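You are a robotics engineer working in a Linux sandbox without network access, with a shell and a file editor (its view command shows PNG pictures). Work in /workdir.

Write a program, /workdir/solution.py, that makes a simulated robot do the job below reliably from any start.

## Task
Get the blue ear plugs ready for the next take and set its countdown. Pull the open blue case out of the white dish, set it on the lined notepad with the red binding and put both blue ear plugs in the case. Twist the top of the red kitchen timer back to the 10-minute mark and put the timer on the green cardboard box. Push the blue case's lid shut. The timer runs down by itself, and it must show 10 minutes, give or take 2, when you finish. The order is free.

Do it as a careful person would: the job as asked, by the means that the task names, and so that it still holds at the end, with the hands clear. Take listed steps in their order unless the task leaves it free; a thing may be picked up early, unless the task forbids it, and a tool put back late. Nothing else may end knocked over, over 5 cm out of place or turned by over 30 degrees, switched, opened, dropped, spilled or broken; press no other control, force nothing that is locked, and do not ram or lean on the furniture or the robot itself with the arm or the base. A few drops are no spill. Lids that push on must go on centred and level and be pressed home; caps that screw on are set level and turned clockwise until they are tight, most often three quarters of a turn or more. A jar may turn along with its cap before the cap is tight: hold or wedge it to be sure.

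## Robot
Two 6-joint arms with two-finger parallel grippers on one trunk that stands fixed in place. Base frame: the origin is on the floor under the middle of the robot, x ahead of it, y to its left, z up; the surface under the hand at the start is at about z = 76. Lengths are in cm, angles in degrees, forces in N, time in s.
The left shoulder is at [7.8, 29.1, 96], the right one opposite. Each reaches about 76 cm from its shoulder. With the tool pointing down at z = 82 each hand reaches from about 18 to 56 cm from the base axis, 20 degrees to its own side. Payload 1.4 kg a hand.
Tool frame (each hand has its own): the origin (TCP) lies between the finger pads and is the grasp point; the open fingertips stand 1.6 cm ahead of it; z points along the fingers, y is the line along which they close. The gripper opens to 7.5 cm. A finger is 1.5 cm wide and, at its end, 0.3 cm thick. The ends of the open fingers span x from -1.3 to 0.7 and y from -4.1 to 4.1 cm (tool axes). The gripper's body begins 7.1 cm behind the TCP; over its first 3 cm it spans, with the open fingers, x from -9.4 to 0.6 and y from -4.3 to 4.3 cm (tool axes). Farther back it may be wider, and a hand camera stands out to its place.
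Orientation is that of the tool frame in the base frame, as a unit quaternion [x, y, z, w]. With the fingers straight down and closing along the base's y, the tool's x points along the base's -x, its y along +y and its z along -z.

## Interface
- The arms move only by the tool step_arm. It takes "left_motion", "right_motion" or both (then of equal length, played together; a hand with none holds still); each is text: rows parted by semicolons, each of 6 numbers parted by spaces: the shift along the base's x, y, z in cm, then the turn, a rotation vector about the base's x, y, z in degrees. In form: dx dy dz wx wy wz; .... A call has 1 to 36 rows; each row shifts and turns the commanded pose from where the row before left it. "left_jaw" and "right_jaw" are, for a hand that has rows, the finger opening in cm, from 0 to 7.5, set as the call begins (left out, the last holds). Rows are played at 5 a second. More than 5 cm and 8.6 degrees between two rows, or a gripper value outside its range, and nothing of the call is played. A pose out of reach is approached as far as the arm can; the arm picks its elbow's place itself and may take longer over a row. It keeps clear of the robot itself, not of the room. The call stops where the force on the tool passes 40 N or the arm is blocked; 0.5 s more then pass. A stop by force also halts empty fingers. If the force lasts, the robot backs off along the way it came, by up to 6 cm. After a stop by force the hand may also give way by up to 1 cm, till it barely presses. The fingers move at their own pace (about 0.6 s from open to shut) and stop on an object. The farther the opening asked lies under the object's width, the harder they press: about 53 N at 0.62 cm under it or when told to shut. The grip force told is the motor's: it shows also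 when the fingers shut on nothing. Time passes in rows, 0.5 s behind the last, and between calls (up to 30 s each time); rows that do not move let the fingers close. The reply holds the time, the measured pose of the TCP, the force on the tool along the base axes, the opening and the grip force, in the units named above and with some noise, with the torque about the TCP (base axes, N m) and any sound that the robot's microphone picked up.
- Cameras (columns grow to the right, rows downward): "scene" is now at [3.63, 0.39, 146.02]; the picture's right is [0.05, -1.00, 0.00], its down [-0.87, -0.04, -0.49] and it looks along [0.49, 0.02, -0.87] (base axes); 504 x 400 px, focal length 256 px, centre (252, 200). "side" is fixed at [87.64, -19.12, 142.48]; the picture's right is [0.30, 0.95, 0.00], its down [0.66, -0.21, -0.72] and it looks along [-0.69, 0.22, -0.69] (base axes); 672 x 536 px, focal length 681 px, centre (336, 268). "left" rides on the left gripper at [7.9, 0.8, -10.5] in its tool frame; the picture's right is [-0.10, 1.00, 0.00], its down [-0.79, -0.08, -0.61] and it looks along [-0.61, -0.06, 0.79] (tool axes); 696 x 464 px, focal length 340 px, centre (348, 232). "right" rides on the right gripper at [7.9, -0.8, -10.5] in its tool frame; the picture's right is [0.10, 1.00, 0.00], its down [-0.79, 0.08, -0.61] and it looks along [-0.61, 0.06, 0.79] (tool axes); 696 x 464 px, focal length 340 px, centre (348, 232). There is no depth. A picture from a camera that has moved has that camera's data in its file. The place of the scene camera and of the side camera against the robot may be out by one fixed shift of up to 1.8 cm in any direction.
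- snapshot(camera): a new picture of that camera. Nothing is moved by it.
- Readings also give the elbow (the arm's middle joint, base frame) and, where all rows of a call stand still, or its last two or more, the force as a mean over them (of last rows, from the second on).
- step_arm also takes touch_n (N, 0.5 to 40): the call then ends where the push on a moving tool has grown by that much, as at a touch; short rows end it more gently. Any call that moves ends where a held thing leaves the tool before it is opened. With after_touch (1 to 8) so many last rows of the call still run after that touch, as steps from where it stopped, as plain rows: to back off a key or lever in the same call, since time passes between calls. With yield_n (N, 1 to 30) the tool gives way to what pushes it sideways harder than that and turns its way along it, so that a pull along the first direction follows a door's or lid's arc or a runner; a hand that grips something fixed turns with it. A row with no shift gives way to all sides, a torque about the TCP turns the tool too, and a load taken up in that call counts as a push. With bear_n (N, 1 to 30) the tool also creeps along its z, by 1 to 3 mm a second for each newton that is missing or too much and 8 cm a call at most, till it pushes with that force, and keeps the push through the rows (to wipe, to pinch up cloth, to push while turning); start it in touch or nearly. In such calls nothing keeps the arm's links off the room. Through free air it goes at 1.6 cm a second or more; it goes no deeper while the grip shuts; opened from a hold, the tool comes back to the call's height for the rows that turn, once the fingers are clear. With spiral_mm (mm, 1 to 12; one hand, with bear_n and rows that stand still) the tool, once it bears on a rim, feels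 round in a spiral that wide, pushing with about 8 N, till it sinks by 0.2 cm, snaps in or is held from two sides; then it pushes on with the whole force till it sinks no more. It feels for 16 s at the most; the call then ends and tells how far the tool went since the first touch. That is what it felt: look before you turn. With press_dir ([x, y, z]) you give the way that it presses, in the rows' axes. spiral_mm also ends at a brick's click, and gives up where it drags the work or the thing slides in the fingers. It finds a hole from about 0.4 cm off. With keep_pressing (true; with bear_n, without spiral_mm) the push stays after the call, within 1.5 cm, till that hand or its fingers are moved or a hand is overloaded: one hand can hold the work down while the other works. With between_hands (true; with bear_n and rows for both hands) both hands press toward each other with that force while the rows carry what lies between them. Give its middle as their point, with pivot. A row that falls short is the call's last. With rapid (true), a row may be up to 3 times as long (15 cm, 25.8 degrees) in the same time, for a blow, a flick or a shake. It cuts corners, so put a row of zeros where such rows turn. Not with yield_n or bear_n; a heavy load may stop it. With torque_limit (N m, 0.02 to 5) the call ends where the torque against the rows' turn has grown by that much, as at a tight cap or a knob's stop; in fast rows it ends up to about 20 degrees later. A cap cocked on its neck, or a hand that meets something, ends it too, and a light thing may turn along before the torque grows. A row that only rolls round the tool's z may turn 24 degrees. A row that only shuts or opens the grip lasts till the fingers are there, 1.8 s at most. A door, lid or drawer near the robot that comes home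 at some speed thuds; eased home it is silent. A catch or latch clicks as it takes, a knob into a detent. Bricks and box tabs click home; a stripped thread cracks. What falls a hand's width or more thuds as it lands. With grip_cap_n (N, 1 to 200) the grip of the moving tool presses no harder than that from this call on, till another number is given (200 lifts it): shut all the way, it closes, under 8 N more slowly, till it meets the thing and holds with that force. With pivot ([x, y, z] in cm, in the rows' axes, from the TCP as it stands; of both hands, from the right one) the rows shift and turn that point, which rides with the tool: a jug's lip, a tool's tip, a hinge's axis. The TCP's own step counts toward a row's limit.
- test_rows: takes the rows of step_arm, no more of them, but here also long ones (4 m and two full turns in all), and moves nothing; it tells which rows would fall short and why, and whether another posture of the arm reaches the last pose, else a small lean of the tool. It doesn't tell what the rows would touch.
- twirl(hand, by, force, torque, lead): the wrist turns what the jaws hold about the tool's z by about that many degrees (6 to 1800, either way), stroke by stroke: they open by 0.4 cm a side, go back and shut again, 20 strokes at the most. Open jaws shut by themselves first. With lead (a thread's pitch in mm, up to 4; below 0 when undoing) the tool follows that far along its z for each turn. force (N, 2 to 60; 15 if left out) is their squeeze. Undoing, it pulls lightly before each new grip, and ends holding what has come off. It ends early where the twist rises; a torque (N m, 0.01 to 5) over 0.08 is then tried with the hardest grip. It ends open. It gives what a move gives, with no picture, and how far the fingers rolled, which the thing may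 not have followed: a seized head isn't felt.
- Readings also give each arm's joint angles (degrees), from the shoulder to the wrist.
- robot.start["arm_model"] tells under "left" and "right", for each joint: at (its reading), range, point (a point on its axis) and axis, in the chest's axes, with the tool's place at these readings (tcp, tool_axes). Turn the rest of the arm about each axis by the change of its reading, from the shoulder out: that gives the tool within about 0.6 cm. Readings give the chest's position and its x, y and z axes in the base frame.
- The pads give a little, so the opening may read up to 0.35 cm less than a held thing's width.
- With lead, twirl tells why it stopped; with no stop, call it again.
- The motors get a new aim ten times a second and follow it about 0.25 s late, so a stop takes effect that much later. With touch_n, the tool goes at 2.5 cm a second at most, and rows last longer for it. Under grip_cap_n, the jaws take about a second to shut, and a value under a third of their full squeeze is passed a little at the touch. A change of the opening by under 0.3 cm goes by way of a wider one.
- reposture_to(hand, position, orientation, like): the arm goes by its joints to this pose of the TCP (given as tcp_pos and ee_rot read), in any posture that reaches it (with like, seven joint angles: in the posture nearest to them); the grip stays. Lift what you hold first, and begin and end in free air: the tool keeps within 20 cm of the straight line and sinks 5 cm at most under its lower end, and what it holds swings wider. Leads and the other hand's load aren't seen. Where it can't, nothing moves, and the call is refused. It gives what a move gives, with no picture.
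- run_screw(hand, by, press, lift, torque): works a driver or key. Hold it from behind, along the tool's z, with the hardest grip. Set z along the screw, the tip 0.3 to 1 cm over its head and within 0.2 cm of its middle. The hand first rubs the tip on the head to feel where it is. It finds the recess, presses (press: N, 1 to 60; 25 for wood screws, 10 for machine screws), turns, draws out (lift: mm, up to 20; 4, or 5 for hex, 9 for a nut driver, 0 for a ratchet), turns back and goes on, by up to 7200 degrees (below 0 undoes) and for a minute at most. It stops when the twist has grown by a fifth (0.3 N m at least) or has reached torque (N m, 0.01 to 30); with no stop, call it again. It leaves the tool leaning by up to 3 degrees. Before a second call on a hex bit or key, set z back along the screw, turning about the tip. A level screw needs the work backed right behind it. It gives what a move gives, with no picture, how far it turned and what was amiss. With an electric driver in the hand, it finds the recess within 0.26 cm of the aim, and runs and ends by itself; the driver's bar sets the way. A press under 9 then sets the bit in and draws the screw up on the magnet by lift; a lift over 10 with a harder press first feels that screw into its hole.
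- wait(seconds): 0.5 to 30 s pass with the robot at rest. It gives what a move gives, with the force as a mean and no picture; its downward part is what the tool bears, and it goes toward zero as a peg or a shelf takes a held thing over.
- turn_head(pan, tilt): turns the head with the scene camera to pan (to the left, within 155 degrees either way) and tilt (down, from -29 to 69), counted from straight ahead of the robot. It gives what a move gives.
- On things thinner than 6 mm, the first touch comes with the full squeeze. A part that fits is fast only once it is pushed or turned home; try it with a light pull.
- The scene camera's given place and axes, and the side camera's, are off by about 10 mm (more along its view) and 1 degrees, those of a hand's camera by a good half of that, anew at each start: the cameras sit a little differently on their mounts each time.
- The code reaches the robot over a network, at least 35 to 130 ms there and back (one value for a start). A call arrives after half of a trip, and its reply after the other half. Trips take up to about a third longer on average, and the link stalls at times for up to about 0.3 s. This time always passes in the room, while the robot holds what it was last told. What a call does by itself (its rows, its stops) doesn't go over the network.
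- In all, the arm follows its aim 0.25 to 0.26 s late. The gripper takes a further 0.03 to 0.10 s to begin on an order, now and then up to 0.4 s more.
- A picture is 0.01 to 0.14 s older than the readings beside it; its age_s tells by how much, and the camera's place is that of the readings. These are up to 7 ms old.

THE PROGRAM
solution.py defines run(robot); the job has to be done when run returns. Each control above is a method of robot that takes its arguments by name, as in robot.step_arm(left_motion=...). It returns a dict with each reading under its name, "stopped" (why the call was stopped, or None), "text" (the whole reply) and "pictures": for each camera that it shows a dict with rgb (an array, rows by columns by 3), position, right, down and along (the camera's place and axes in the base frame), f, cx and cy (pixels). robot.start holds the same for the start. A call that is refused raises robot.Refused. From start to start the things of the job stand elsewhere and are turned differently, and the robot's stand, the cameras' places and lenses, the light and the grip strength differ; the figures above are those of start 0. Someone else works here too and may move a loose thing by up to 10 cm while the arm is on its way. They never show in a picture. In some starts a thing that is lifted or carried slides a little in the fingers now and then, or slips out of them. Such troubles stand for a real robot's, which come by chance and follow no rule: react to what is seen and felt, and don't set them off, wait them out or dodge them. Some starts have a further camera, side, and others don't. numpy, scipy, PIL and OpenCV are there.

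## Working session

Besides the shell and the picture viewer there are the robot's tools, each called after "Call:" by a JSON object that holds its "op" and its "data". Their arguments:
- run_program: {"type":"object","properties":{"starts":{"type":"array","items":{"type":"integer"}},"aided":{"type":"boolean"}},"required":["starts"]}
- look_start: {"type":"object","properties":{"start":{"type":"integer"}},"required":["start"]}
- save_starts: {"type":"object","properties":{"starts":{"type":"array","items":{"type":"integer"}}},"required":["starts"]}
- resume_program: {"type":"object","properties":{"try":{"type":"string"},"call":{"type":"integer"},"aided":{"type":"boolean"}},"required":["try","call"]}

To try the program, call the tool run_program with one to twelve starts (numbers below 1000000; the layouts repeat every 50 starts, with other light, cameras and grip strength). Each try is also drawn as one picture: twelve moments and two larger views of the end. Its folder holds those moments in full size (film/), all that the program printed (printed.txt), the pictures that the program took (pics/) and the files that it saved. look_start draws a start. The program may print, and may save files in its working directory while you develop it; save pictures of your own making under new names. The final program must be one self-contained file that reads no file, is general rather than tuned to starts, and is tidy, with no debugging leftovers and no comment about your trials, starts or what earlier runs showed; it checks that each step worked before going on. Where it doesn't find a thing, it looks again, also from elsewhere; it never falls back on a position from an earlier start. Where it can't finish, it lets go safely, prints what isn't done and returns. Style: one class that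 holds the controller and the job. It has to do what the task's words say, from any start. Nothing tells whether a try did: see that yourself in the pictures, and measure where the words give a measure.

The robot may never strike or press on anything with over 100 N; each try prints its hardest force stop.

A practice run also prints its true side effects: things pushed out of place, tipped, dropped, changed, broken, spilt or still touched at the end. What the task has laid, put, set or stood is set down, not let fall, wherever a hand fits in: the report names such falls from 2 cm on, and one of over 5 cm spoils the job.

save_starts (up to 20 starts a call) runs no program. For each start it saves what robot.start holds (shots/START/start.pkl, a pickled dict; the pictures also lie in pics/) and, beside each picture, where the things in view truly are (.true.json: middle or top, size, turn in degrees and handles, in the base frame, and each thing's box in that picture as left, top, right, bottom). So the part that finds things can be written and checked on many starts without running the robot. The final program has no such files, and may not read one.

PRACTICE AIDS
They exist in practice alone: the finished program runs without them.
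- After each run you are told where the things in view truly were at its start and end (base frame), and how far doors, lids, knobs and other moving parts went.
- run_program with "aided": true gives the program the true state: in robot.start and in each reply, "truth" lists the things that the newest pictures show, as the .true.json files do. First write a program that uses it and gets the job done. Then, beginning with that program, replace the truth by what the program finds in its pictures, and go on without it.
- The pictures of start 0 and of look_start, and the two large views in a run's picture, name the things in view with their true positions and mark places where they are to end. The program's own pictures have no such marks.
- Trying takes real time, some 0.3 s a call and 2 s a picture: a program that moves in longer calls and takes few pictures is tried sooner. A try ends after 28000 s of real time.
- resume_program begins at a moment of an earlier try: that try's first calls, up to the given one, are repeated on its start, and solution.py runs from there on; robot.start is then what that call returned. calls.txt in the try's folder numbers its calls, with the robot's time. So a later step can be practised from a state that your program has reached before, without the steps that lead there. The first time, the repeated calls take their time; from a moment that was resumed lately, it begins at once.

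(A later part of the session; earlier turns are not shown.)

View /workdir/dev/m.png

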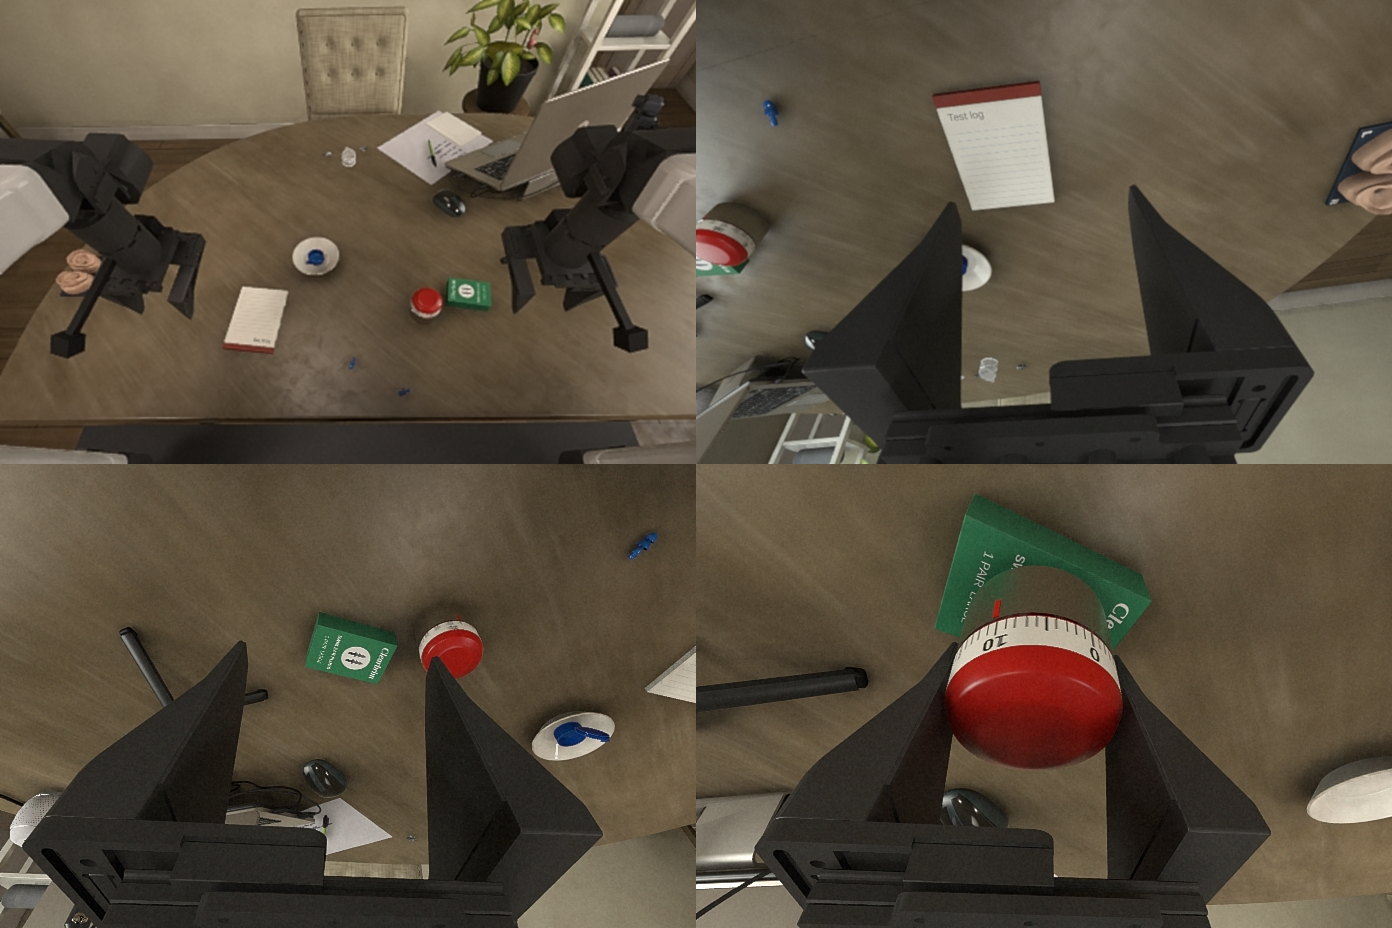

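```bash
cd /workdir && wc -l src/*.py && cat src/a_geo.py src/b_vis.py
```

```text
  176 src/a_geo.py
  320 src/b_vis.py
  276 src/c_ctl.py
  510 src/d_job.py
   97 src/z_dev.py
 1379 total
"""Pack the blue ear plugs into their case on the notepad and set the kitchen timer.

Lengths are in cm and angles in degrees. Things are found by their colour and
located by fitting their outlines. Every picture also refines, in one Kalman
filter, how the arms and cameras truly lie against their readings.
"""
from collections import Counter
from itertools import product
from types import SimpleNamespace

import cv2
import numpy as np
from scipy.ndimage import gaussian_filter1d, map_coordinates
from scipy.spatial import ConvexHull
from scipy.spatial.transform import Rotation

HANDS = ('left', 'right')
TABLE = 76.0
UP = np.array([0.0, 0.0, 1.0])
WIDE = 7.5
TIP = 1.6
FINGERTIP = np.array([-0.16, 0.0, TIP])

PAD_HEIGHT, BOX_HEIGHT, DISH_FLOOR = 0.68, 2.6, 0.8
CASE_RADIUS, CASE_HEIGHT, LID_TOP = 1.91, 1.61, 2.08
TIMER_RADIUS, TIMER_HEIGHT = 3.11, 6.3


# ---------------------------------------------------------------- geometry

def turn(vector):
    """Rotation matrix of a rotation vector."""
    return cv2.Rodrigues(np.radians(np.asarray(vector, float)))[0]


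def turn_between(first, second):
    """Rotation vector that takes one orientation to another."""
    return Rotation.from_matrix(second @ first.T).as_rotvec(degrees=True)


def heading(yaw):
    return np.array([np.cos(np.radians(yaw)), np.sin(np.radians(yaw)), 0.0])


def yaw_of(vector):
    return np.degrees(np.arctan2(vector[1], vector[0]))


def wrap(angle, period=360.0):
    return (angle + period / 2) % period - period / 2


def apart(first, second):
    """Distance between two places, seen from above."""
    return np.hypot(first[0] - second[0], first[1] - second[1])


def tool_axes(yaw, lean=0.0, roll=0.0):
    """Fingers down, the camera looking along yaw, the fingertips tipped forward by lean and sideways by roll."""
    return turn(UP * yaw) @ turn([roll, 0, 0]) @ turn([0, -lean, 0]) @ np.diag([-1.0, 1.0, -1.0])


def tool_at(spot, axes, point=FINGERTIP):
    """The tool pose that puts a point of the tool on a spot."""
    return spot - axes @ point, axes


def raised(pose, height):
    return pose[0] + height * UP, pose[1]


def hover(pose, height):
    """A tool pose drawn back to this height, half upward and half along the fingers."""
    way = UP - pose[1][:, 2]
    return pose[0] + way * height / way[2], pose[1]


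def block(xs, ys, zs):
    return np.array([[x, y, z] for x in xs for y in ys for z in zs], float)


def lathe(profile, sides=36):
    """Corners of a round body with these (radius, height) pairs."""
    ring = np.array([heading(a) for a in np.arange(sides) * 360 / sides])
    return np.vstack([radius * ring + height * UP for radius, height in profile])


def solid(corners):
    """The planes that bound a convex body."""
    return np.unique(ConvexHull(corners).equations.round(4), axis=0)


def clearance(planes, points):
    return (points @ planes[:, :3].T + planes[:, 3]).max(1).min()


def cheapest(options, cost, surcharge, limit=np.inf):
    """The option with the least cost plus surcharge, and that sum. Surcharges are reckoned only where needed."""
    best = None
    for option in sorted(options, key=lambda option: cost(*option)):
        if cost(*option) >= limit:
            break
        total = cost(*option) + surcharge(*option)
        if total < limit:
            best, limit = option, total
    return best, limit


def robust_fit(misfit, first, mean, information, scales, weight=1.0):
    """Gauss-Newton with a prior and a narrowing Cauchy loss: the values and their information."""
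    values = np.array(first, float)
    for scale in scales:
        errors = misfit(values)
        slopes = np.array([misfit(values + step) - errors for step in np.eye(len(values)) * 2e-3]) / 2e-3
        weighted = slopes * weight / (scale ** 2 + errors ** 2)
        total = information + weighted @ slopes.T
        values -= np.linalg.solve(total, information @ (values - mean) + weighted @ errors)
    return values, total


# ---------------------------------------------------------------- arms

JOINTS = [0, 1, 3, 4, 5, 6]
MID_POSTURE = np.array([30.0, 40.0, 75.0, 60.0, 90.0, 0.0])
# An arm's errors: joint offsets, joint gains, shift and tilt of its foot, and the joints' present play.
PLAY = np.array([0.15, 0.15, 0.15, 0.2, 0.2, 0.2])
ARM_SPREAD = np.r_[[1.5] * 6, [0.7, 1.5, 1.5, 1.5, 1.0, 0.3], [0.9] * 3, [0.7] * 2, PLAY]


def forward(arm, joints, errors=None):
    """Tool place and axes, and the joints' points and axes; with errors, where they truly are."""
    axes, shift = np.eye(3), np.zeros(3)
    if errors is not None:
        joints = joints + errors[:6] + errors[6:12] * (joints - MID_POSTURE) / 100 + errors[17:]
        axes = turn([errors[15], errors[16], 0.0])
        shift = arm.points[0] - axes @ arm.points[0] + errors[12:15]
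    points, directions = [], []
    for axis, point, angle in zip(arm.axes, arm.points, joints - arm.at):
        points.append(axes @ point + shift)
        directions.append(axes @ axis)
        axes = axes @ turn(axis * angle)
        shift = points[-1] - axes @ point
    return axes @ arm.tcp + shift, axes @ arm.tool, np.array(points), np.array(directions)


def inverse(arm, place, axes, near=MID_POSTURE, errors=None):
    """Joint angles for a tool pose, heedless of their ranges; None if the arm is too short."""
    joints = np.array(near, float)
    for _ in range(30):
        at, at_axes, points, directions = forward(arm, joints, errors)
        miss = np.r_[place - at, 20 * np.radians(turn_between(at_axes, axes))]
        if np.linalg.norm(miss) < 0.005:
            return joints
        slopes = np.vstack([np.cross(directions, at - points).T, 20 * directions.T])
        step = np.degrees(np.linalg.solve(slopes.T @ slopes + 0.05 * np.eye(6), slopes.T @ miss))
        joints += step * min(1.0, 25 / np.abs(step).max())
    return None


def gripper_parts(gap):
    """The fingers and the gripper's body as convex pieces in the tool frame."""
    sections = [block([0.52, -0.85], [0, 0.3], [TIP]), block([0.6, -2.8], [0, 0.75], [-1.2]),
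                block([0.6, -4.8], [0, 2.4], [-5.0]), block([0.6, -9.0], [0, 2.5], [-7.1])]
    parts = [(np.vstack(pair) + [0, gap / 2, 0]) * [1, side, 1]
             for side in (1, -1) for pair in zip(sections, sections[1:])]
    return parts + [block([0.6, -9.4], [-4.6, 4.6], [-6.2, -10.5])]


def gripper_points(gap):
    """Points all over the fingers, the gripper's body and its camera."""
    blends = [np.linspace([1, 0], [0, 1], count) for count in (6, 4, 2)]
    filled = [np.einsum('ia,jb,kc,abcd->ijkd', *blends, part.reshape(2, 2, 2, 3)).reshape(-1, 3)
              for part in gripper_parts(gap)]
    return np.vstack(filled + [lathe([(1.4, 2.6), (2.7, 1.3), (3.0, -0.5)], 10) + [7.9, 0.0, -10.5]])


# ---------------------------------------------------------------- shapes
# A thing's pose is x, y, z, yaw and a bend: the case's lid angle or a plug's tilt.

CASE_BODY = [lathe([(1.86, 0.0), (CASE_RADIUS, 0.15), (CASE_RADIUS, CASE_HEIGHT)]),
             block([1.8, 2.33], [-0.62, 0.62], [1.42, 1.8])]
HINGE = np.array([2.08, 0.0, CASE_HEIGHT])
LID = [lathe([(1.89, 1.54), (1.89, 1.98), (1.79, LID_TOP)]), block([-1.9, -2.32], [-0.44, 0.44], [1.51, 1.86])]
PLUG = [lathe(profile, 14)[:, [2, 0, 1]] for profile in (
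    [(0.13, 1.28), (0.32, 1.08), (0.45, 0.83), (0.49, 0.6)], [(0.24, 0.6), (0.47, 0.28), (0.59, -0.09)],
    [(0.27, -0.09), (0.29, -1.27)])]
BINDING = block([-5.35, 5.35], [6.22, 7.45], [0.72])
SHEET = block([-5.25, 5.25], [-7.4, 6.22], [PAD_HEIGHT])
BOX = block([-3.0, 3.0], [-4.5, 4.5], [0.0, BOX_HEIGHT])
DISH = lathe([(2.4, 0.0), (5.55, 2.25)])
TIMER_CAP = lathe([(TIMER_RADIUS, 5.21), (TIMER_RADIUS, 5.32), (2.82, 5.92), (2.03, TIMER_HEIGHT)])
TIMER_BODY = lathe([(TIMER_RADIUS, height) for height in (0.0, 2.0, 4.0, TIMER_HEIGHT)], 20)
PLATFORM = solid(block([-15, 16.6], [-45, 45], [70, 84]))


def case_parts(lid_angle):
    swing = turn([0, lid_angle, 0])
    return CASE_BODY + [(part - HINGE) @ swing.T + HINGE for part in LID]


def plug_parts(tilt):
    tip = turn([0, -tilt, 0])
    return [part @ tip.T + 0.56 * UP for part in PLUG]


def kind(colour, parts, yaws=(0,), bends=(0.0,), bend_spread=0.01, bulk=None):
    """A kind of thing: parts are those that show its colour, bulk is all that takes up room."""
    return SimpleNamespace(colour=colour, parts=parts, yaws=yaws, bends=bends, bend_spread=bend_spread, bulk=bulk)


KINDS = {
    'notepad': kind('red', lambda _: [BINDING], range(0, 360, 15), bulk=[np.vstack([BINDING, SHEET, SHEET - UP])]),
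    'box': kind('green', lambda _: [BOX], range(0, 180, 15)),
    'timer': kind('red', lambda _: [TIMER_CAP], bulk=[TIMER_BODY]),
    'dish': kind('white', lambda _: [DISH]),
    'case': kind('blue', case_parts, range(0, 360, 20), range(120, -1, -15), 8.0),
    'plug': kind('blue', plug_parts, range(0, 360, 20), (-4.0,), 8.0),
}


def placed(parts, pose):
    spin = turn(UP * pose[3])
    return [part @ spin.T + pose[:3] for part in parts]


def shape(name, pose):
    return placed(KINDS[name].parts(pose[4]), pose)


def bulk(name, pose):
    return placed(KINDS[name].bulk, pose) if KINDS[name].bulk else shape(name, pose)


def within(pose, spot):
    """A spot in the frame of a thing."""
    return (spot[:3] - pose[:3]) @ turn(UP * pose[3])


def on_lid(case, angle, point):
    """Where a point of the shut lid is when the lid stands at this angle."""
    return placed([HINGE + turn([0, angle, 0]) @ (point - HINGE)], case)[0]


# ---------------------------------------------------------------- pictures

CONTRAST = {'blue': [-1, 0, 1], 'red': [1, -1, 0], 'green': [-1, 1, 0], 'white': [0, 0, 1]}


def open_picture(picture):
    """A picture with its camera and its colour masks."""
    rgb = cv2.GaussianBlur(picture['rgb'].astype(np.float32), (0, 0), 0.7)
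    hue, saturation, value = np.moveaxis(cv2.cvtColor(rgb, cv2.COLOR_RGB2HSV), -1, 0)
    masks = {'blue': (hue > 195) & (hue < 250) & (saturation > 0.33) & (value * saturation > 14),
             'red': ((hue < 15) | (hue > 340)) & (saturation > 0.42) & (value > 35),
             'green': (hue > 115) & (hue < 180) & (saturation > 0.25) & (value > 18),
             'white': (saturation < 0.24) & (value > min(1.4 * np.median(value[:200]), 200))}
    axes = Rotation.from_matrix(np.array([picture['right'], picture['down'], picture['along']]).T)
    return SimpleNamespace(rgb=rgb, masks=masks, hidden=np.zeros(hue.shape, np.uint8), blobs={},
                           place=np.array(picture['position'], float), axes=axes.as_matrix(),
                           focal=picture['f'], centre=np.array([picture['cx'], picture['cy']]) - 0.5)


def project(view, points):
    seen = (points - view.place) @ view.axes
    return view.focal * seen[..., :2] / np.maximum(seen[..., 2:], 0.5) + view.centre


def on_level(view, pixel, height):
    """Where the ray of a pixel meets this height."""
    ray = view.axes @ np.r_[(pixel - view.centre) / view.focal, 1.0]
    return view.place + ray * (height - view.place[2]) / min(ray[2], -1e-3)


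def sample(image, pixels):
    return map_coordinates(image, [pixels[..., 1], pixels[..., 0]], output=float, order=1, mode='nearest')


def in_sight(view, pixels):
    """Which pixels lie in the picture and aren't covered by the robot."""
    inside = (pixels > 3).all(-1) & (pixels < np.array(view.hidden.shape[::-1]) - 4).all(-1)
    return inside & (sample(view.hidden, pixels) < 0.5)


def paint(view, image, parts):
    for part in parts:
        if ((part - view.place) @ view.axes[:, 2]).max() > 1:
            cv2.fillConvexPoly(image, cv2.convexHull(np.round(project(view, part)).astype(np.int32)), 1)
    return image


def blobs(view, colour):
    """Patches of a colour, each with its area, its middle and the sharp points of its edge."""
    if colour not in view.blobs:
        mask = cv2.morphologyEx(view.masks[colour].astype(np.uint8), cv2.MORPH_CLOSE, np.ones((3, 3), np.uint8))
        contrast = view.rgb @ np.float32(CONTRAST[colour])
        steps = np.arange(-3.5, 3.6, 0.25)
        view.blobs[colour] = []
        for contour in cv2.findContours(mask, cv2.RETR_EXTERNAL, cv2.CHAIN_APPROX_NONE)[0]:
            moments = cv2.moments(contour)
            if moments['m00'] < 2:
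                continue
            line = gaussian_filter1d(contour[:, 0].astype(float), 1.2, axis=0, mode='wrap')
            outward = (np.roll(line, -1, 0) - np.roll(line, 1, 0))[:, ::-1] * [-1, 1]
            outward /= np.linalg.norm(outward, axis=1, keepdims=True) + 1e-9
            profile = sample(contrast, line[:, None] + outward[:, None] * steps[:, None])
            fall = -4 * gaussian_filter1d(profile, 2, axis=1, order=1, mode='nearest')
            offset = steps[fall.argmax(1)]
            edge = line + outward * offset[:, None]
            edge = edge[(abs(offset) < 3) & (fall.max(1) > 3) & in_sight(view, edge)]
            view.blobs[colour].append(SimpleNamespace(
                area=moments['m00'] + len(line) / 2, length=len(edge), edge=edge[::len(edge) // 130 + 1],
                middle=np.array([moments['m10'], moments['m01']]) / moments['m00']))
    return view.blobs[colour]


def outside(pixels, corners):
    """Signed distance of points from the convex hull of some corners."""
    hull = corners[cv2.convexHull(corners.astype(np.float32), returnPoints=False)[:, 0]]
    normals = (np.concatenate([hull[1:], hull[:1]]) - hull)[:, ::-1] * [1, -1]
    normals /= np.hypot(*normals.T)[:, None] + 1e-12
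    return (pixels @ normals.T - (normals * hull).sum(1)).max(1)


def off_outline(view, pixels, parts):
    return np.min([outside(pixels, project(view, part)) for part in parts], axis=0)


def silhouette(view, parts):
    """Area, middle and girth of the hull of a shape in the picture."""
    hull = cv2.convexHull(project(view, np.vstack(parts)).astype(np.float32))
    moments = cv2.moments(hull)
    area = max(moments['m00'], 1e-6)
    return area, np.array([moments['m10'], moments['m01']]) / area, cv2.arcLength(hull, True)


def fit_blob(view, name, blob, level, known=None):
    """The pose in which a thing that stands at this level explains a blob best, or None."""
    model = KINDS[name]
    bend = model.bends[0] if known is None else known[4]
    middle = np.vstack(model.parts(bend)).mean(0)
    spot = on_level(view, blob.middle, level + middle[2])
    guesses = [np.r_[spot - turn(UP * yaw) @ middle, yaw, bend] for yaw in model.yaws]
    if blob.length < 7 or not (5 < spot[0] < 85 and abs(spot[1]) < 55):
        return None
    if name == 'notepad':
        guesses = [pose for pose in guesses if paper_share(view, pose) > 0.5]
    if known is not None and off_outline(view, blob.middle[None], shape(name, known))[0] < 15:
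        guesses += [np.r_[known[:4], other] for other in model.bends if abs(other - bend) > 8] + [known]
    if not guesses or not 0.15 < blob.area / silhouette(view, shape(name, guesses[-1]))[0] < 1.7:
        return None

    def misfit(pose):
        return off_outline(view, blob.edge, shape(name, pose))

    guesses.sort(key=lambda pose: np.mean(abs(misfit(pose))))
    information = np.diag(np.array([5, 5, 0.25, 60, model.bend_spread]) ** -2.0)
    fits = [robust_fit(misfit, pose, np.r_[pose[:2], level, pose[3:]], information, (6, 4, 2.5, 1.5, 1, 1),
                       20 / len(blob.edge))[0] for pose in guesses[:3 if model.colour == 'blue' else 1]]
    pose = min(fits, key=lambda fit: np.mean(np.minimum(abs(misfit(fit)), 3)))
    girth = silhouette(view, shape(name, pose))[2]
    share = np.mean(abs(misfit(pose)) < 1.2 + girth / 400)
    fit = SimpleNamespace(name=name, pose=pose, blob=blob, cover=share * blob.length / girth)
    fit.share = share  #DEV
    return fit if share > 0.62 and fit.cover > 0.35 else None


def paper_share(view, pose):
    """How much of the page next to the binding would be white if the notepad lay so."""
    spots = placed([block(np.linspace(-4, 4, 5), [4.5, 3.0, 1.0], [PAD_HEIGHT])], pose)[0]
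    pixels = project(view, spots)
    pixels = pixels[in_sight(view, pixels)]
    return sample(view.masks['white'], pixels).mean() if len(pixels) > 3 else 0.0


def paper_edge(view, pose):
    """Points of white edges that lie near the outline of the notepad's page."""
    edge = np.vstack([np.zeros((0, 2))] + [blob.edge for blob in blobs(view, 'white') if blob.area > 200])
    sheet = placed([SHEET], pose)
    return edge[abs(off_outline(view, edge, sheet)) < 2 + silhouette(view, sheet)[2] / 70]


def sighting(view, name, level, known=None):
    """The best fit of a thing in a picture, or None."""
    fits = [fit_blob(view, name, blob, level, known) for blob in blobs(view, KINDS[name].colour)]
    return max(filter(None, fits), key=lambda fit: fit.cover, default=None)


def blue_specks(view):
    """Places on the table that show as small blue dots, the clearest first."""
    blue = view.rgb @ np.float32(CONTRAST['blue']) / (view.rgb.mean(2) + 20)
    peak = cv2.morphologyEx(cv2.GaussianBlur(blue, (0, 0), 0.8), cv2.MORPH_TOPHAT, np.ones((9, 9), np.uint8))
    tops = (peak == cv2.dilate(peak, np.ones((11, 11), np.uint8))) & (peak > 0.26) & (blue > 0.12) & (view.hidden == 0)
    spots = [on_level(view, pixel[::-1], TABLE + 0.6) for pixel in np.argwhere(tops)[np.argsort(-peak[tops])]]
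    return [spot - 0.6 * UP for spot in spots if 15 < spot[0] < 65 and abs(spot[1]) < 42]


def locate_camera(view, gap):
    """Where a hand camera truly sits in the tool frame, from the outline of the open fingers."""
    corners = np.array([[0.615, 1.97, -4.2], [0.593, 0.746, -1.22], [0.506, 0.306, TIP],
                        [0.506, 0.035, TIP], [-0.845, 0.035, TIP], [-3.65, 0.035, -2.5]]) + [0, gap / 2, 0]
    stretches = [(a + (b - a) * k, b - a) for a, b, count in zip(corners, corners[1:], (16, 10, 2, 6, 20))
                 for k in (np.arange(count) + 0.5) / count * 0.8 + 0.1]
    points, along = np.array(stretches).transpose(1, 0, 2)
    points, along = np.vstack([points, points * [1, -1, 1]]), np.vstack([along, along * [-1, 1, -1]])
    outward = (project(view, points + 0.01 * along) - project(view, points))[:, ::-1] * [-1, 1]
    outward /= np.linalg.norm(outward, axis=1, keepdims=True)
    seen = (points - view.place) @ view.axes

    def pixels(shift, spin=np.eye(3)):
        moved = (seen - shift) @ spin
        return view.focal * moved[..., :2] / moved[..., 2:] + view.centre

    grey = view.rgb[..., :2].mean(2)
    slope = np.dstack(np.gradient(cv2.GaussianBlur(np.log(np.minimum(grey, 130) + 10), (0, 0), 2.5))[::-1])
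    shifts = block(np.arange(-1.6, 1.61, 0.1), np.arange(-1.6, 1.61, 0.1), np.arange(-3.6, 3.61, 0.3))
    spots = np.clip(np.round(pixels(shifts[:, None])).astype(int), 0, np.array(grey.shape[::-1]) - 1)
    scores = np.clip((slope[spots[..., 1], spots[..., 0]] * outward).sum(2), -0.06, 0.06).mean(1)
    mount = np.r_[shifts[scores.argmax()], 0, 0, 0]
    for reach in (6, 3, 2):
        steps = np.arange(-reach, reach + 0.01, 0.125)
        guess = pixels(mount[:3], turn(mount[3:]))
        profile = sample(grey, guess[:, None] + outward[:, None] * steps[:, None])
        rise = 8 * gaussian_filter1d(profile, 5, axis=1, order=1, mode='nearest')
        edge = guess + outward * steps[rise.argmax(1)][:, None]
        mount = robust_fit(lambda m: ((pixels(m[:3], turn(m[3:])) - edge) * outward).sum(1), mount, np.zeros(6),
                           np.diag([0.1] * 3 + [5.0] * 3), (2, 1, 0.5, 0.5), rise.max(1) > 1.5)[0]
    return view.place + view.axes @ mount[:3], view.axes @ turn(mount[3:])


# ---------------------------------------------------------------- the timer's scale

STROKES = ['16 36 45 41 30 10 01 05 16', '05 26 20 00 40', '05 16 36 45 44 01 00 40',
           '05 16 36 45 44 23 42 41 30 10 01', '30 36 02 42', '46 06 03 14 34 43 41 30 10 01']
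SCALE_YAWS, SCALE_HEIGHTS = np.arange(0, 360, 0.5), np.arange(3.82, 5.16, 0.025)


def printed_scale():
    """The ink of the dial's band, unrolled: a tick for each minute and a number for each ten."""
    ink = np.zeros((4 * len(SCALE_HEIGHTS), 4 * len(SCALE_YAWS)), np.float32)

    def stroke(points, width):
        pixels = (np.array(points) - [-30, SCALE_HEIGHTS[0]]) * [8, 160] + 1.5
        cv2.polylines(ink, [np.round(pixels).astype(np.int32)], False, 1.0, width)

    for minute in range(-5, 56):
        stroke([(6 * minute, 3.7), (6 * minute, 4.3 if minute % 5 else 4.45)], 4 if minute % 5 else 6)
    for minute in range(0, 60, 10):
        for place, digit in enumerate(str(minute)):
            left = 6 * minute + 7.6 * (place - len(str(minute)) / 2) + 1.2
            stroke([(left + 1.3 * int(x), 4.6 + 0.075 * int(y)) for x, y in STROKES[int(digit)].split()], 10)
    ink = cv2.resize(ink, None, fx=0.25, fy=0.25, interpolation=cv2.INTER_AREA)
    return cv2.GaussianBlur(np.roll(ink, -60, axis=1), (0, 0), 1.7)


def read_dial(view, pose):
    """The yaw of the index mark, the minutes that it is past a number, and how well each of the six fits."""
    outward = np.array([heading(yaw) for yaw in SCALE_YAWS])
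    sight = (view.place - pose[:3] - TIMER_RADIUS * outward) * [1, 1, 0]
    facing = (sight * outward).sum(1) / np.linalg.norm(sight, axis=1)

    def unrolled(heights):
        pixels = project(view, pose[:3] + (TIMER_RADIUS + 0.02) * outward + heights[:, None, None] * UP)
        return sample(view.rgb[..., 0], pixels), sample(view.rgb[..., 1], pixels), in_sight(view, pixels).all(0)

    red, green, seen = unrolled(np.linspace(2.7, 3.3, 7))
    redness = np.median((red - green) / (red + 20), axis=0)
    ridge = gaussian_filter1d(redness, 2, mode='wrap') - np.maximum(np.roll(redness, 14), np.roll(redness, -14))
    ridge *= seen & (facing > 0.15)
    reading = SimpleNamespace(mark=SCALE_YAWS[ridge.argmax()] if ridge.max() > 0.13 else None, past=None)
    if reading.mark is None or facing[ridge.argmax()] < 0.45:
        return reading

    band, _, seen = unrolled(SCALE_HEIGHTS)
    weight = np.clip(2 * facing - 0.5, 0, 1) * seen
    paper = cv2.blur(cv2.morphologyEx(band, cv2.MORPH_CLOSE, np.ones((1, 37), np.uint8)), (9, 1))
    dark, ink = 1 - band / (paper + 1), printed_scale()
    wavy_dark = (dark - (dark @ weight)[:, None] / weight.sum()) * weight
    wavy_ink = ink - ink.mean(1, keepdims=True)
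    match = np.fft.irfft(np.fft.rfft(wavy_dark) * np.fft.rfft(wavy_ink).conj()).sum(0)
    match /= np.sqrt((wavy_dark ** 2).sum() * (wavy_ink ** 2).sum() * weight.mean())
    reading.q = match.max()  #DEV
    if match.max() < 0.5:
        return reading

    reading.past = (reading.mark - SCALE_YAWS[match.argmax()]) / 6 % 10
    reading.tens = np.zeros(6)
    for ahead in (-1, 0, 1, 2):
        column = int(round(2 * (reading.mark - 6 * reading.past + 60 * ahead))) % len(SCALE_YAWS)
        patch = np.roll(dark, 20 - column, axis=1)[26:, :41].astype(np.float32)
        for tens in range(6):
            number = np.roll(ink, 16 - 120 * (tens + ahead), axis=1)[30:51, :33]
            likeness = cv2.matchTemplate(patch, number, cv2.TM_CCOEFF_NORMED).max()
            reading.tens[tens] += weight[column] * max(likeness, 0) ** 2
    return reading
```

```bash
cd /workdir && cat src/c_ctl.py
```

```text
# ---------------------------------------------------------------- the controller and the job

PARKED = np.array([-33.0, -10.0, 105.0, 69.0, 90.0, -65.0])
FRICTION = np.array([0.15, 0.66, 0.28, 0.2, 0.16, 0.25])
CREEP = np.array([0.15, 0.13, 0.25, 0.3, 0.15, 0.12])
SCENE_SPREAD = np.array([1.2, 1.2, 1.8, 0.8, 0.8, 0.8])
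# Where the left hand searches from (x, y, yaw, lean); the right one mirrors it.
LOOKOUTS = [(24, 16, -30, 0), (24, 22, 25, 0), (38, 14, -15, 10), (24, 16, -85, 0)]
PLUG_JAW = 2.6
MOST_TRIES = 7


class EarPlugJob:
    """Drives the robot through the job. A step that can't be finished raises RuntimeError."""

    def __init__(self, robot):
        self.robot = robot
        self.reply = robot.start
        self.arms = {hand: self.describe_arm(hand) for hand in HANDS}
        spreads = dict(left=ARM_SPREAD, right=ARM_SPREAD, scene=SCENE_SPREAD, **{name: np.ones(6) for name in KINDS})
        ends = np.cumsum([len(spread) for spread in spreads.values()])
        self.slots = {name: np.arange(end - len(spreads[name]), end) for name, end in zip(spreads, ends)}
        self.state = np.zeros(ends[-1])
        self.doubt = np.diag(np.concatenate(list(spreads.values())) ** 2)
        self.levels = {name: TABLE for name in KINDS} | {'case': TABLE + DISH_FLOOR}
        self.known = set()
        self.fresh = set()
        self.load = None
        self.loose_plugs = []
        self.packed = 0
        self.latched = False
        self.ringing_time = self.mark = None
        self.dial_read = False

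    def describe_arm(self, hand):
        model = self.reply['arm_model'][hand]
        chest = np.array(self.reply['chest position'])
        at, ranges, points, axes = (np.array(model[key], float)[JOINTS] for key in ('at', 'range', 'point', 'axis'))
        arm = SimpleNamespace(at=at, ranges=ranges, points=points + chest, tcp=model['tcp'] + chest,
                              axes=axes / np.linalg.norm(axes, axis=1, keepdims=True),
                              tool=Rotation.from_matrix(np.transpose(model['tool_axes'])).as_matrix())
        arm.joints = arm.aim = inverse(arm, *self.reading(hand), at)
        arm.sag, arm.jaw = np.zeros(6), None
        return arm

    # ------------------------------------------------------------ moving

    def reading(self, hand):
        return np.array(self.reply[hand + '_tcp_pos']), Rotation.from_quat(self.reply[hand + '_ee_rot']).as_matrix()

    def gap(self, hand):
        return self.reply[hand + '_finger_gap']

    def errors(self, hand):
        return self.state[self.slots[hand]]

    def tool(self, hand):
        """Where the tool truly is: its place and its axes."""
        return forward(self.arms[hand], self.arms[hand].joints, self.errors(hand))[:2]

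    def posture(self, hand, place, axes, margin=2.5):
        """Joint angles that truly bring the tool to a pose, or None if it is out of reach."""
        arm = self.arms[hand]
        joints = inverse(arm, place, axes, errors=self.errors(hand))
        if joints is None:
            return None
        joints = wrap(joints)
        return joints if (abs(joints - arm.ranges.mean(1)) < np.diff(arm.ranges)[:, 0] / 2 - margin).all() else None

    def take(self, reply):
        """Keep a reply's readings. The play of a joint that has moved is no longer known."""
        self.reply = reply
        for hand, arm in self.arms.items():
            before, arm.joints = arm.joints, inverse(arm, *self.reading(hand), arm.joints)
            kept = np.ones(len(self.state))
            play = self.slots[hand][-6:]
            kept[play] = np.exp(-np.sqrt(abs(arm.joints - before) / 40))
            self.state *= kept
            self.doubt *= np.outer(kept, kept)
            self.doubt[play, play] += (1 - kept[play] ** 2) * PLAY ** 2

    def drive(self, routes, jaw=None, pace=4.5, rest=0, **options):
        """Lead the hands through lists of joint angles in one call; True if they went all the way."""
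        paths = {}
        for hand, route in routes.items():
            arm = self.arms[hand]
            path = [arm.aim]
            for joints in route:
                poses = [forward(arm, between)[:2] for between in np.linspace(path[-1], joints, 9)]
                rows = max(max(np.linalg.norm(b[0] - a[0]) / pace, np.linalg.norm(turn_between(a[1], b[1])) / 8)
                           for a, b in zip(poses, poses[1:]))
                path.extend(np.linspace(path[-1], joints, int(8 * rows) + 2)[1:])
            paths[hand] = path
        length = max(max(map(len, paths.values())) + rest, 2)
        paths = {hand: path + path[-1:] * (length - len(path)) for hand, path in paths.items()}
        return all(self.play({hand: path[first:first + 37] for hand, path in paths.items()}, jaw, options)
                   for first in range(0, length - 1, 36))

    def play(self, paths, jaw, options):
        call = dict(options)
        for hand, path in paths.items():
            poses = [forward(self.arms[hand], joints)[:2] for joints in path]
            rows = [np.r_[b[0] - a[0], turn_between(a[1], b[1])] for a, b in zip(poses, poses[1:])]
            call[hand + '_motion'] = '; '.join(' '.join(f'{value:.4f}' for value in row) for row in rows)
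            if jaw not in (None, self.arms[hand].jaw):
                call[hand + '_jaw'] = self.arms[hand].jaw = float(jaw)
                call.setdefault('grip_cap_n', 200)
        self.take(self.robot.step_arm(**call))
        whole = not self.reply['stopped'] and 'out of reach' not in self.reply['text']
        for hand, path in paths.items():
            self.arms[hand].aim = path[-1] if whole else self.aim_after_stop(hand, path)
        return whole

    def aim_after_stop(self, hand, path):
        arm = self.arms[hand]
        line = np.vstack([np.linspace(a, b, 12) for a, b in zip(path, path[1:])])
        place, axes = self.reading(hand)
        poses = [forward(arm, joints)[:2] for joints in line]
        misses = [np.hypot(np.linalg.norm(p - place), np.linalg.norm(turn_between(a, axes)) / 8) for p, a in poses]
        return line[np.argmin(misses)] if min(misses) < 1.0 else arm.joints

    def route(self, hand, poses):
        route = [self.posture(hand, *pose) for pose in poses]
        if any(joints is None for joints in route):
            raise RuntimeError(f'the {hand} hand cannot reach that far')
        return route

    def go(self, hand, *poses, **options):
        """Move the tool through poses, aiming past the last by what the joints' friction and sag hold back."""
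        arm, route = self.arms[hand], self.route(hand, poses)
        last_leg = route[-1] - ([arm.joints] + route)[-2]
        if not self.drive({hand: route[:-1] + [route[-1] + arm.sag + FRICTION * np.tanh(last_leg / CREEP)]}, **options):
            raise RuntimeError(f"the {hand} hand was stopped: {self.reply['stopped'] or 'out of reach'}")

    def settle(self, hand, pose, tolerance=0.12, tries=4):
        """Close in on a nearby pose."""
        arm, (place, axes) = self.arms[hand], pose
        for _ in range(tries):
            self.go(hand, (place, axes), pace=1.0)
            now, now_axes = self.tool(hand)
            say('      settle', now - place)  #DEV
            if np.linalg.norm(now - place) > 1.0:
                raise RuntimeError(f'something is in the way of the {hand} hand')
            arm.sag = np.clip(arm.sag + 0.2 * (self.posture(hand, place, axes) - arm.joints), -0.6, 0.6)
            if (abs(now - place) < tolerance).all():
                break
            axes = turn(0.3 * turn_between(now_axes, axes)) @ now_axes

    def grip(self, hand, jaw, force=200):
        """Work the fingers, with the arm aimed at where it is so that it doesn't creep on; gives their gap."""
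        self.go(hand, self.tool(hand))
        self.drive({hand: []}, jaw, grip_cap_n=force)
        return self.gap(hand)

    # ------------------------------------------------------------ seeing

    def pose(self, name):
        return self.state[self.slots[name][:5]]

    def calibrate_camera(self, hand):
        """Find how a hand's camera sits against its fingers, which have to be open."""
        view = open_picture(self.robot.snapshot(camera=hand)['pictures'][hand])
        place, axes = self.reading(hand)
        view.place, view.axes = (view.place - place) @ axes, axes.T @ view.axes
        self.arms[hand].mount = locate_camera(view, self.gap(hand))

    def put_camera(self, view, errors):
        if view.camera == 'scene':
            view.place, view.axes = view.told[0] + errors[:3], turn(errors[3:]) @ view.told[1]
        else:
            arm = self.arms[view.camera]
            place, axes = forward(arm, view.joints, errors)[:2]
            view.place, view.axes = place + axes @ arm.mount[0], axes @ arm.mount[1]

    def picture(self, camera, show_load=False):
        """A new picture, with the camera where it truly is and the robot with its load masked out."""
        view = open_picture(self.robot.snapshot(camera=camera)['pictures'][camera])
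        view.camera, view.told = camera, (view.place, view.axes)
        view.joints = self.arms[camera].joints if camera in HANDS else None
        self.put_camera(view, self.errors(camera))
        ball = lathe([(2.5, -4.0), (4.6, 0.0), (2.5, 4.0)], 8)
        for hand, arm in self.arms.items():
            place, axes, points, _ = forward(arm, arm.joints, self.errors(hand))
            parts = gripper_parts(self.gap(hand))
            if hand != camera:
                paint(view, view.hidden, [np.vstack([ball + a, ball + b]) for a, b in zip(points, points[1:])
                                          if min((np.array([a, b]) - view.place) @ view.axes[:, 2]) > 5])
                parts.append(block([0, 10], [-2.5, 2.5], [-9.5, -13.5]))
            if self.load and self.load.hand == hand and not show_load:
                parts += self.load.parts
            paint(view, view.hidden, [part @ axes.T + place for part in parts])
        if camera in HANDS and view.place[0] < 16.5:
            paint(view, view.hidden, [block([view.place[0], 17], view.place[1] + np.array([-12, 12]), [83])])
        view.hidden = cv2.dilate(view.hidden, np.ones((7, 7), np.uint8))
        return view

    def look(self, camera, needed=None):
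        """Take a picture and learn from the things in it, of which one may be needed."""
        view = self.picture(camera)
        view.found = {}
        for name in ('notepad', 'box', 'timer', 'dish', 'case'):
            if not (self.load and self.load.name == name):
                fit = sighting(view, name, self.levels[name], self.pose(name) if name in self.known else None)
                if fit:
                    view.found[name] = fit
                    self.learn(view, fit)
        self.fresh.update(view.found)
        self.note_plugs(view)
        if needed and needed not in view.found:
            raise RuntimeError(f'the {needed} is not to be seen where it was')
        return view

    def note_plugs(self, view):
        """Add the loose plugs in a picture to those seen before. The scene camera only hints at where they lie."""
        def loose(pixel):
            return 'case' not in self.known or off_outline(view, pixel[None], shape('case', self.pose('case')))[0] > 2

        view.plugs, hints = [], []
        if view.camera == 'scene':
            hints = [np.r_[spot, 0, 0] for spot in blue_specks(view) if loose(project(view, spot))]
        else:
            fits = [fit_blob(view, 'plug', blob, self.ground(on_level(view, blob.middle, TABLE + 1)))
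                    for blob in blobs(view, 'blue') if loose(blob.middle)]
            view.plugs = [fit.pose for fit in fits if fit]
        others, self.loose_plugs = self.loose_plugs + hints, list(view.plugs)
        for other in others:
            if all(apart(other, plug) > 2.5 for plug in self.loose_plugs):
                self.loose_plugs.append(other)

    def ground(self, spot):
        """The height of what lies under a spot."""
        for name, half, height in (('box', (3, 4.5), BOX_HEIGHT), ('notepad', (5.3, 7.4), PAD_HEIGHT),
                                   ('dish', (3.5, 3.5), DISH_FLOOR)):
            if name in self.known and (abs(within(self.pose(name), spot)[:2]) < half).all():
                return TABLE + height
        return TABLE

    def renew(self, name, pose, height_spread=0.05):
        """Forget where a thing was and start again from this pose."""
        slot = self.slots[name]
        self.state[slot] = np.r_[pose[:2], self.levels[name], pose[3:], 0.0]
        self.doubt[slot, :] = self.doubt[:, slot] = 0.0
        self.doubt[slot, slot] = np.array([5, 5, height_spread, 60, 3 * KINDS[name].bend_spread, 0.4]) ** 2
        self.known.add(name)

    def learn(self, view, fit):
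        """Kalman update from one outline. A thing that is too far from where it was has been moved."""
        slot = self.slots[fit.name]
        both = np.r_[self.slots[view.camera], slot]
        paper = paper_edge(view, fit.pose) if fit.name == 'notepad' else np.zeros((0, 2))

        def misfit(values):
            self.put_camera(view, values[:-6])
            errors = off_outline(view, fit.blob.edge, shape(fit.name, values[-6:-1])) - values[-1]
            return np.r_[errors, off_outline(view, paper, placed([SHEET], values[-6:-1]))] if len(paper) else errors

        if fit.name not in self.known:
            self.renew(fit.name, fit.pose)
        self.state[slot[5]] = self.doubt[slot[5], :] = self.doubt[:, slot[5]] = 0.0
        self.doubt[slot, slot] += np.array([0.02, 0.02, 0.0, 0.3, KINDS[fit.name].bend_spread / 4, 0.4]) ** 2
        for _ in range(2):
            mean, information = self.state[both], np.linalg.inv(self.doubt[np.ix_(both, both)])
            first = np.r_[mean[:-6], fit.pose, 0.0]
            first[-3] = mean[-3] + wrap(first[-3] - mean[-3], 180 if fit.name == 'box' else 360)
            weight = min(fit.blob.length / 6, 15 if len(paper) == 0 else 25) / (len(fit.blob.edge) + len(paper))
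            values, total = robust_fit(misfit, first, mean, information, (2, 1, 0.7, 0.7), weight)
            fit.surprise = (values - mean) @ information @ (values - mean)
            self.trace(view, fit)  #DEV
            if fit.surprise < 25:
                break
            self.renew(fit.name, fit.pose, 0.5)
        gain = self.doubt[:, both] @ information
        self.state += gain @ (values - mean)
        self.doubt += gain @ (np.linalg.inv(total) - self.doubt[np.ix_(both, both)]) @ gain.T
        self.put_camera(view, self.errors(view.camera))
```

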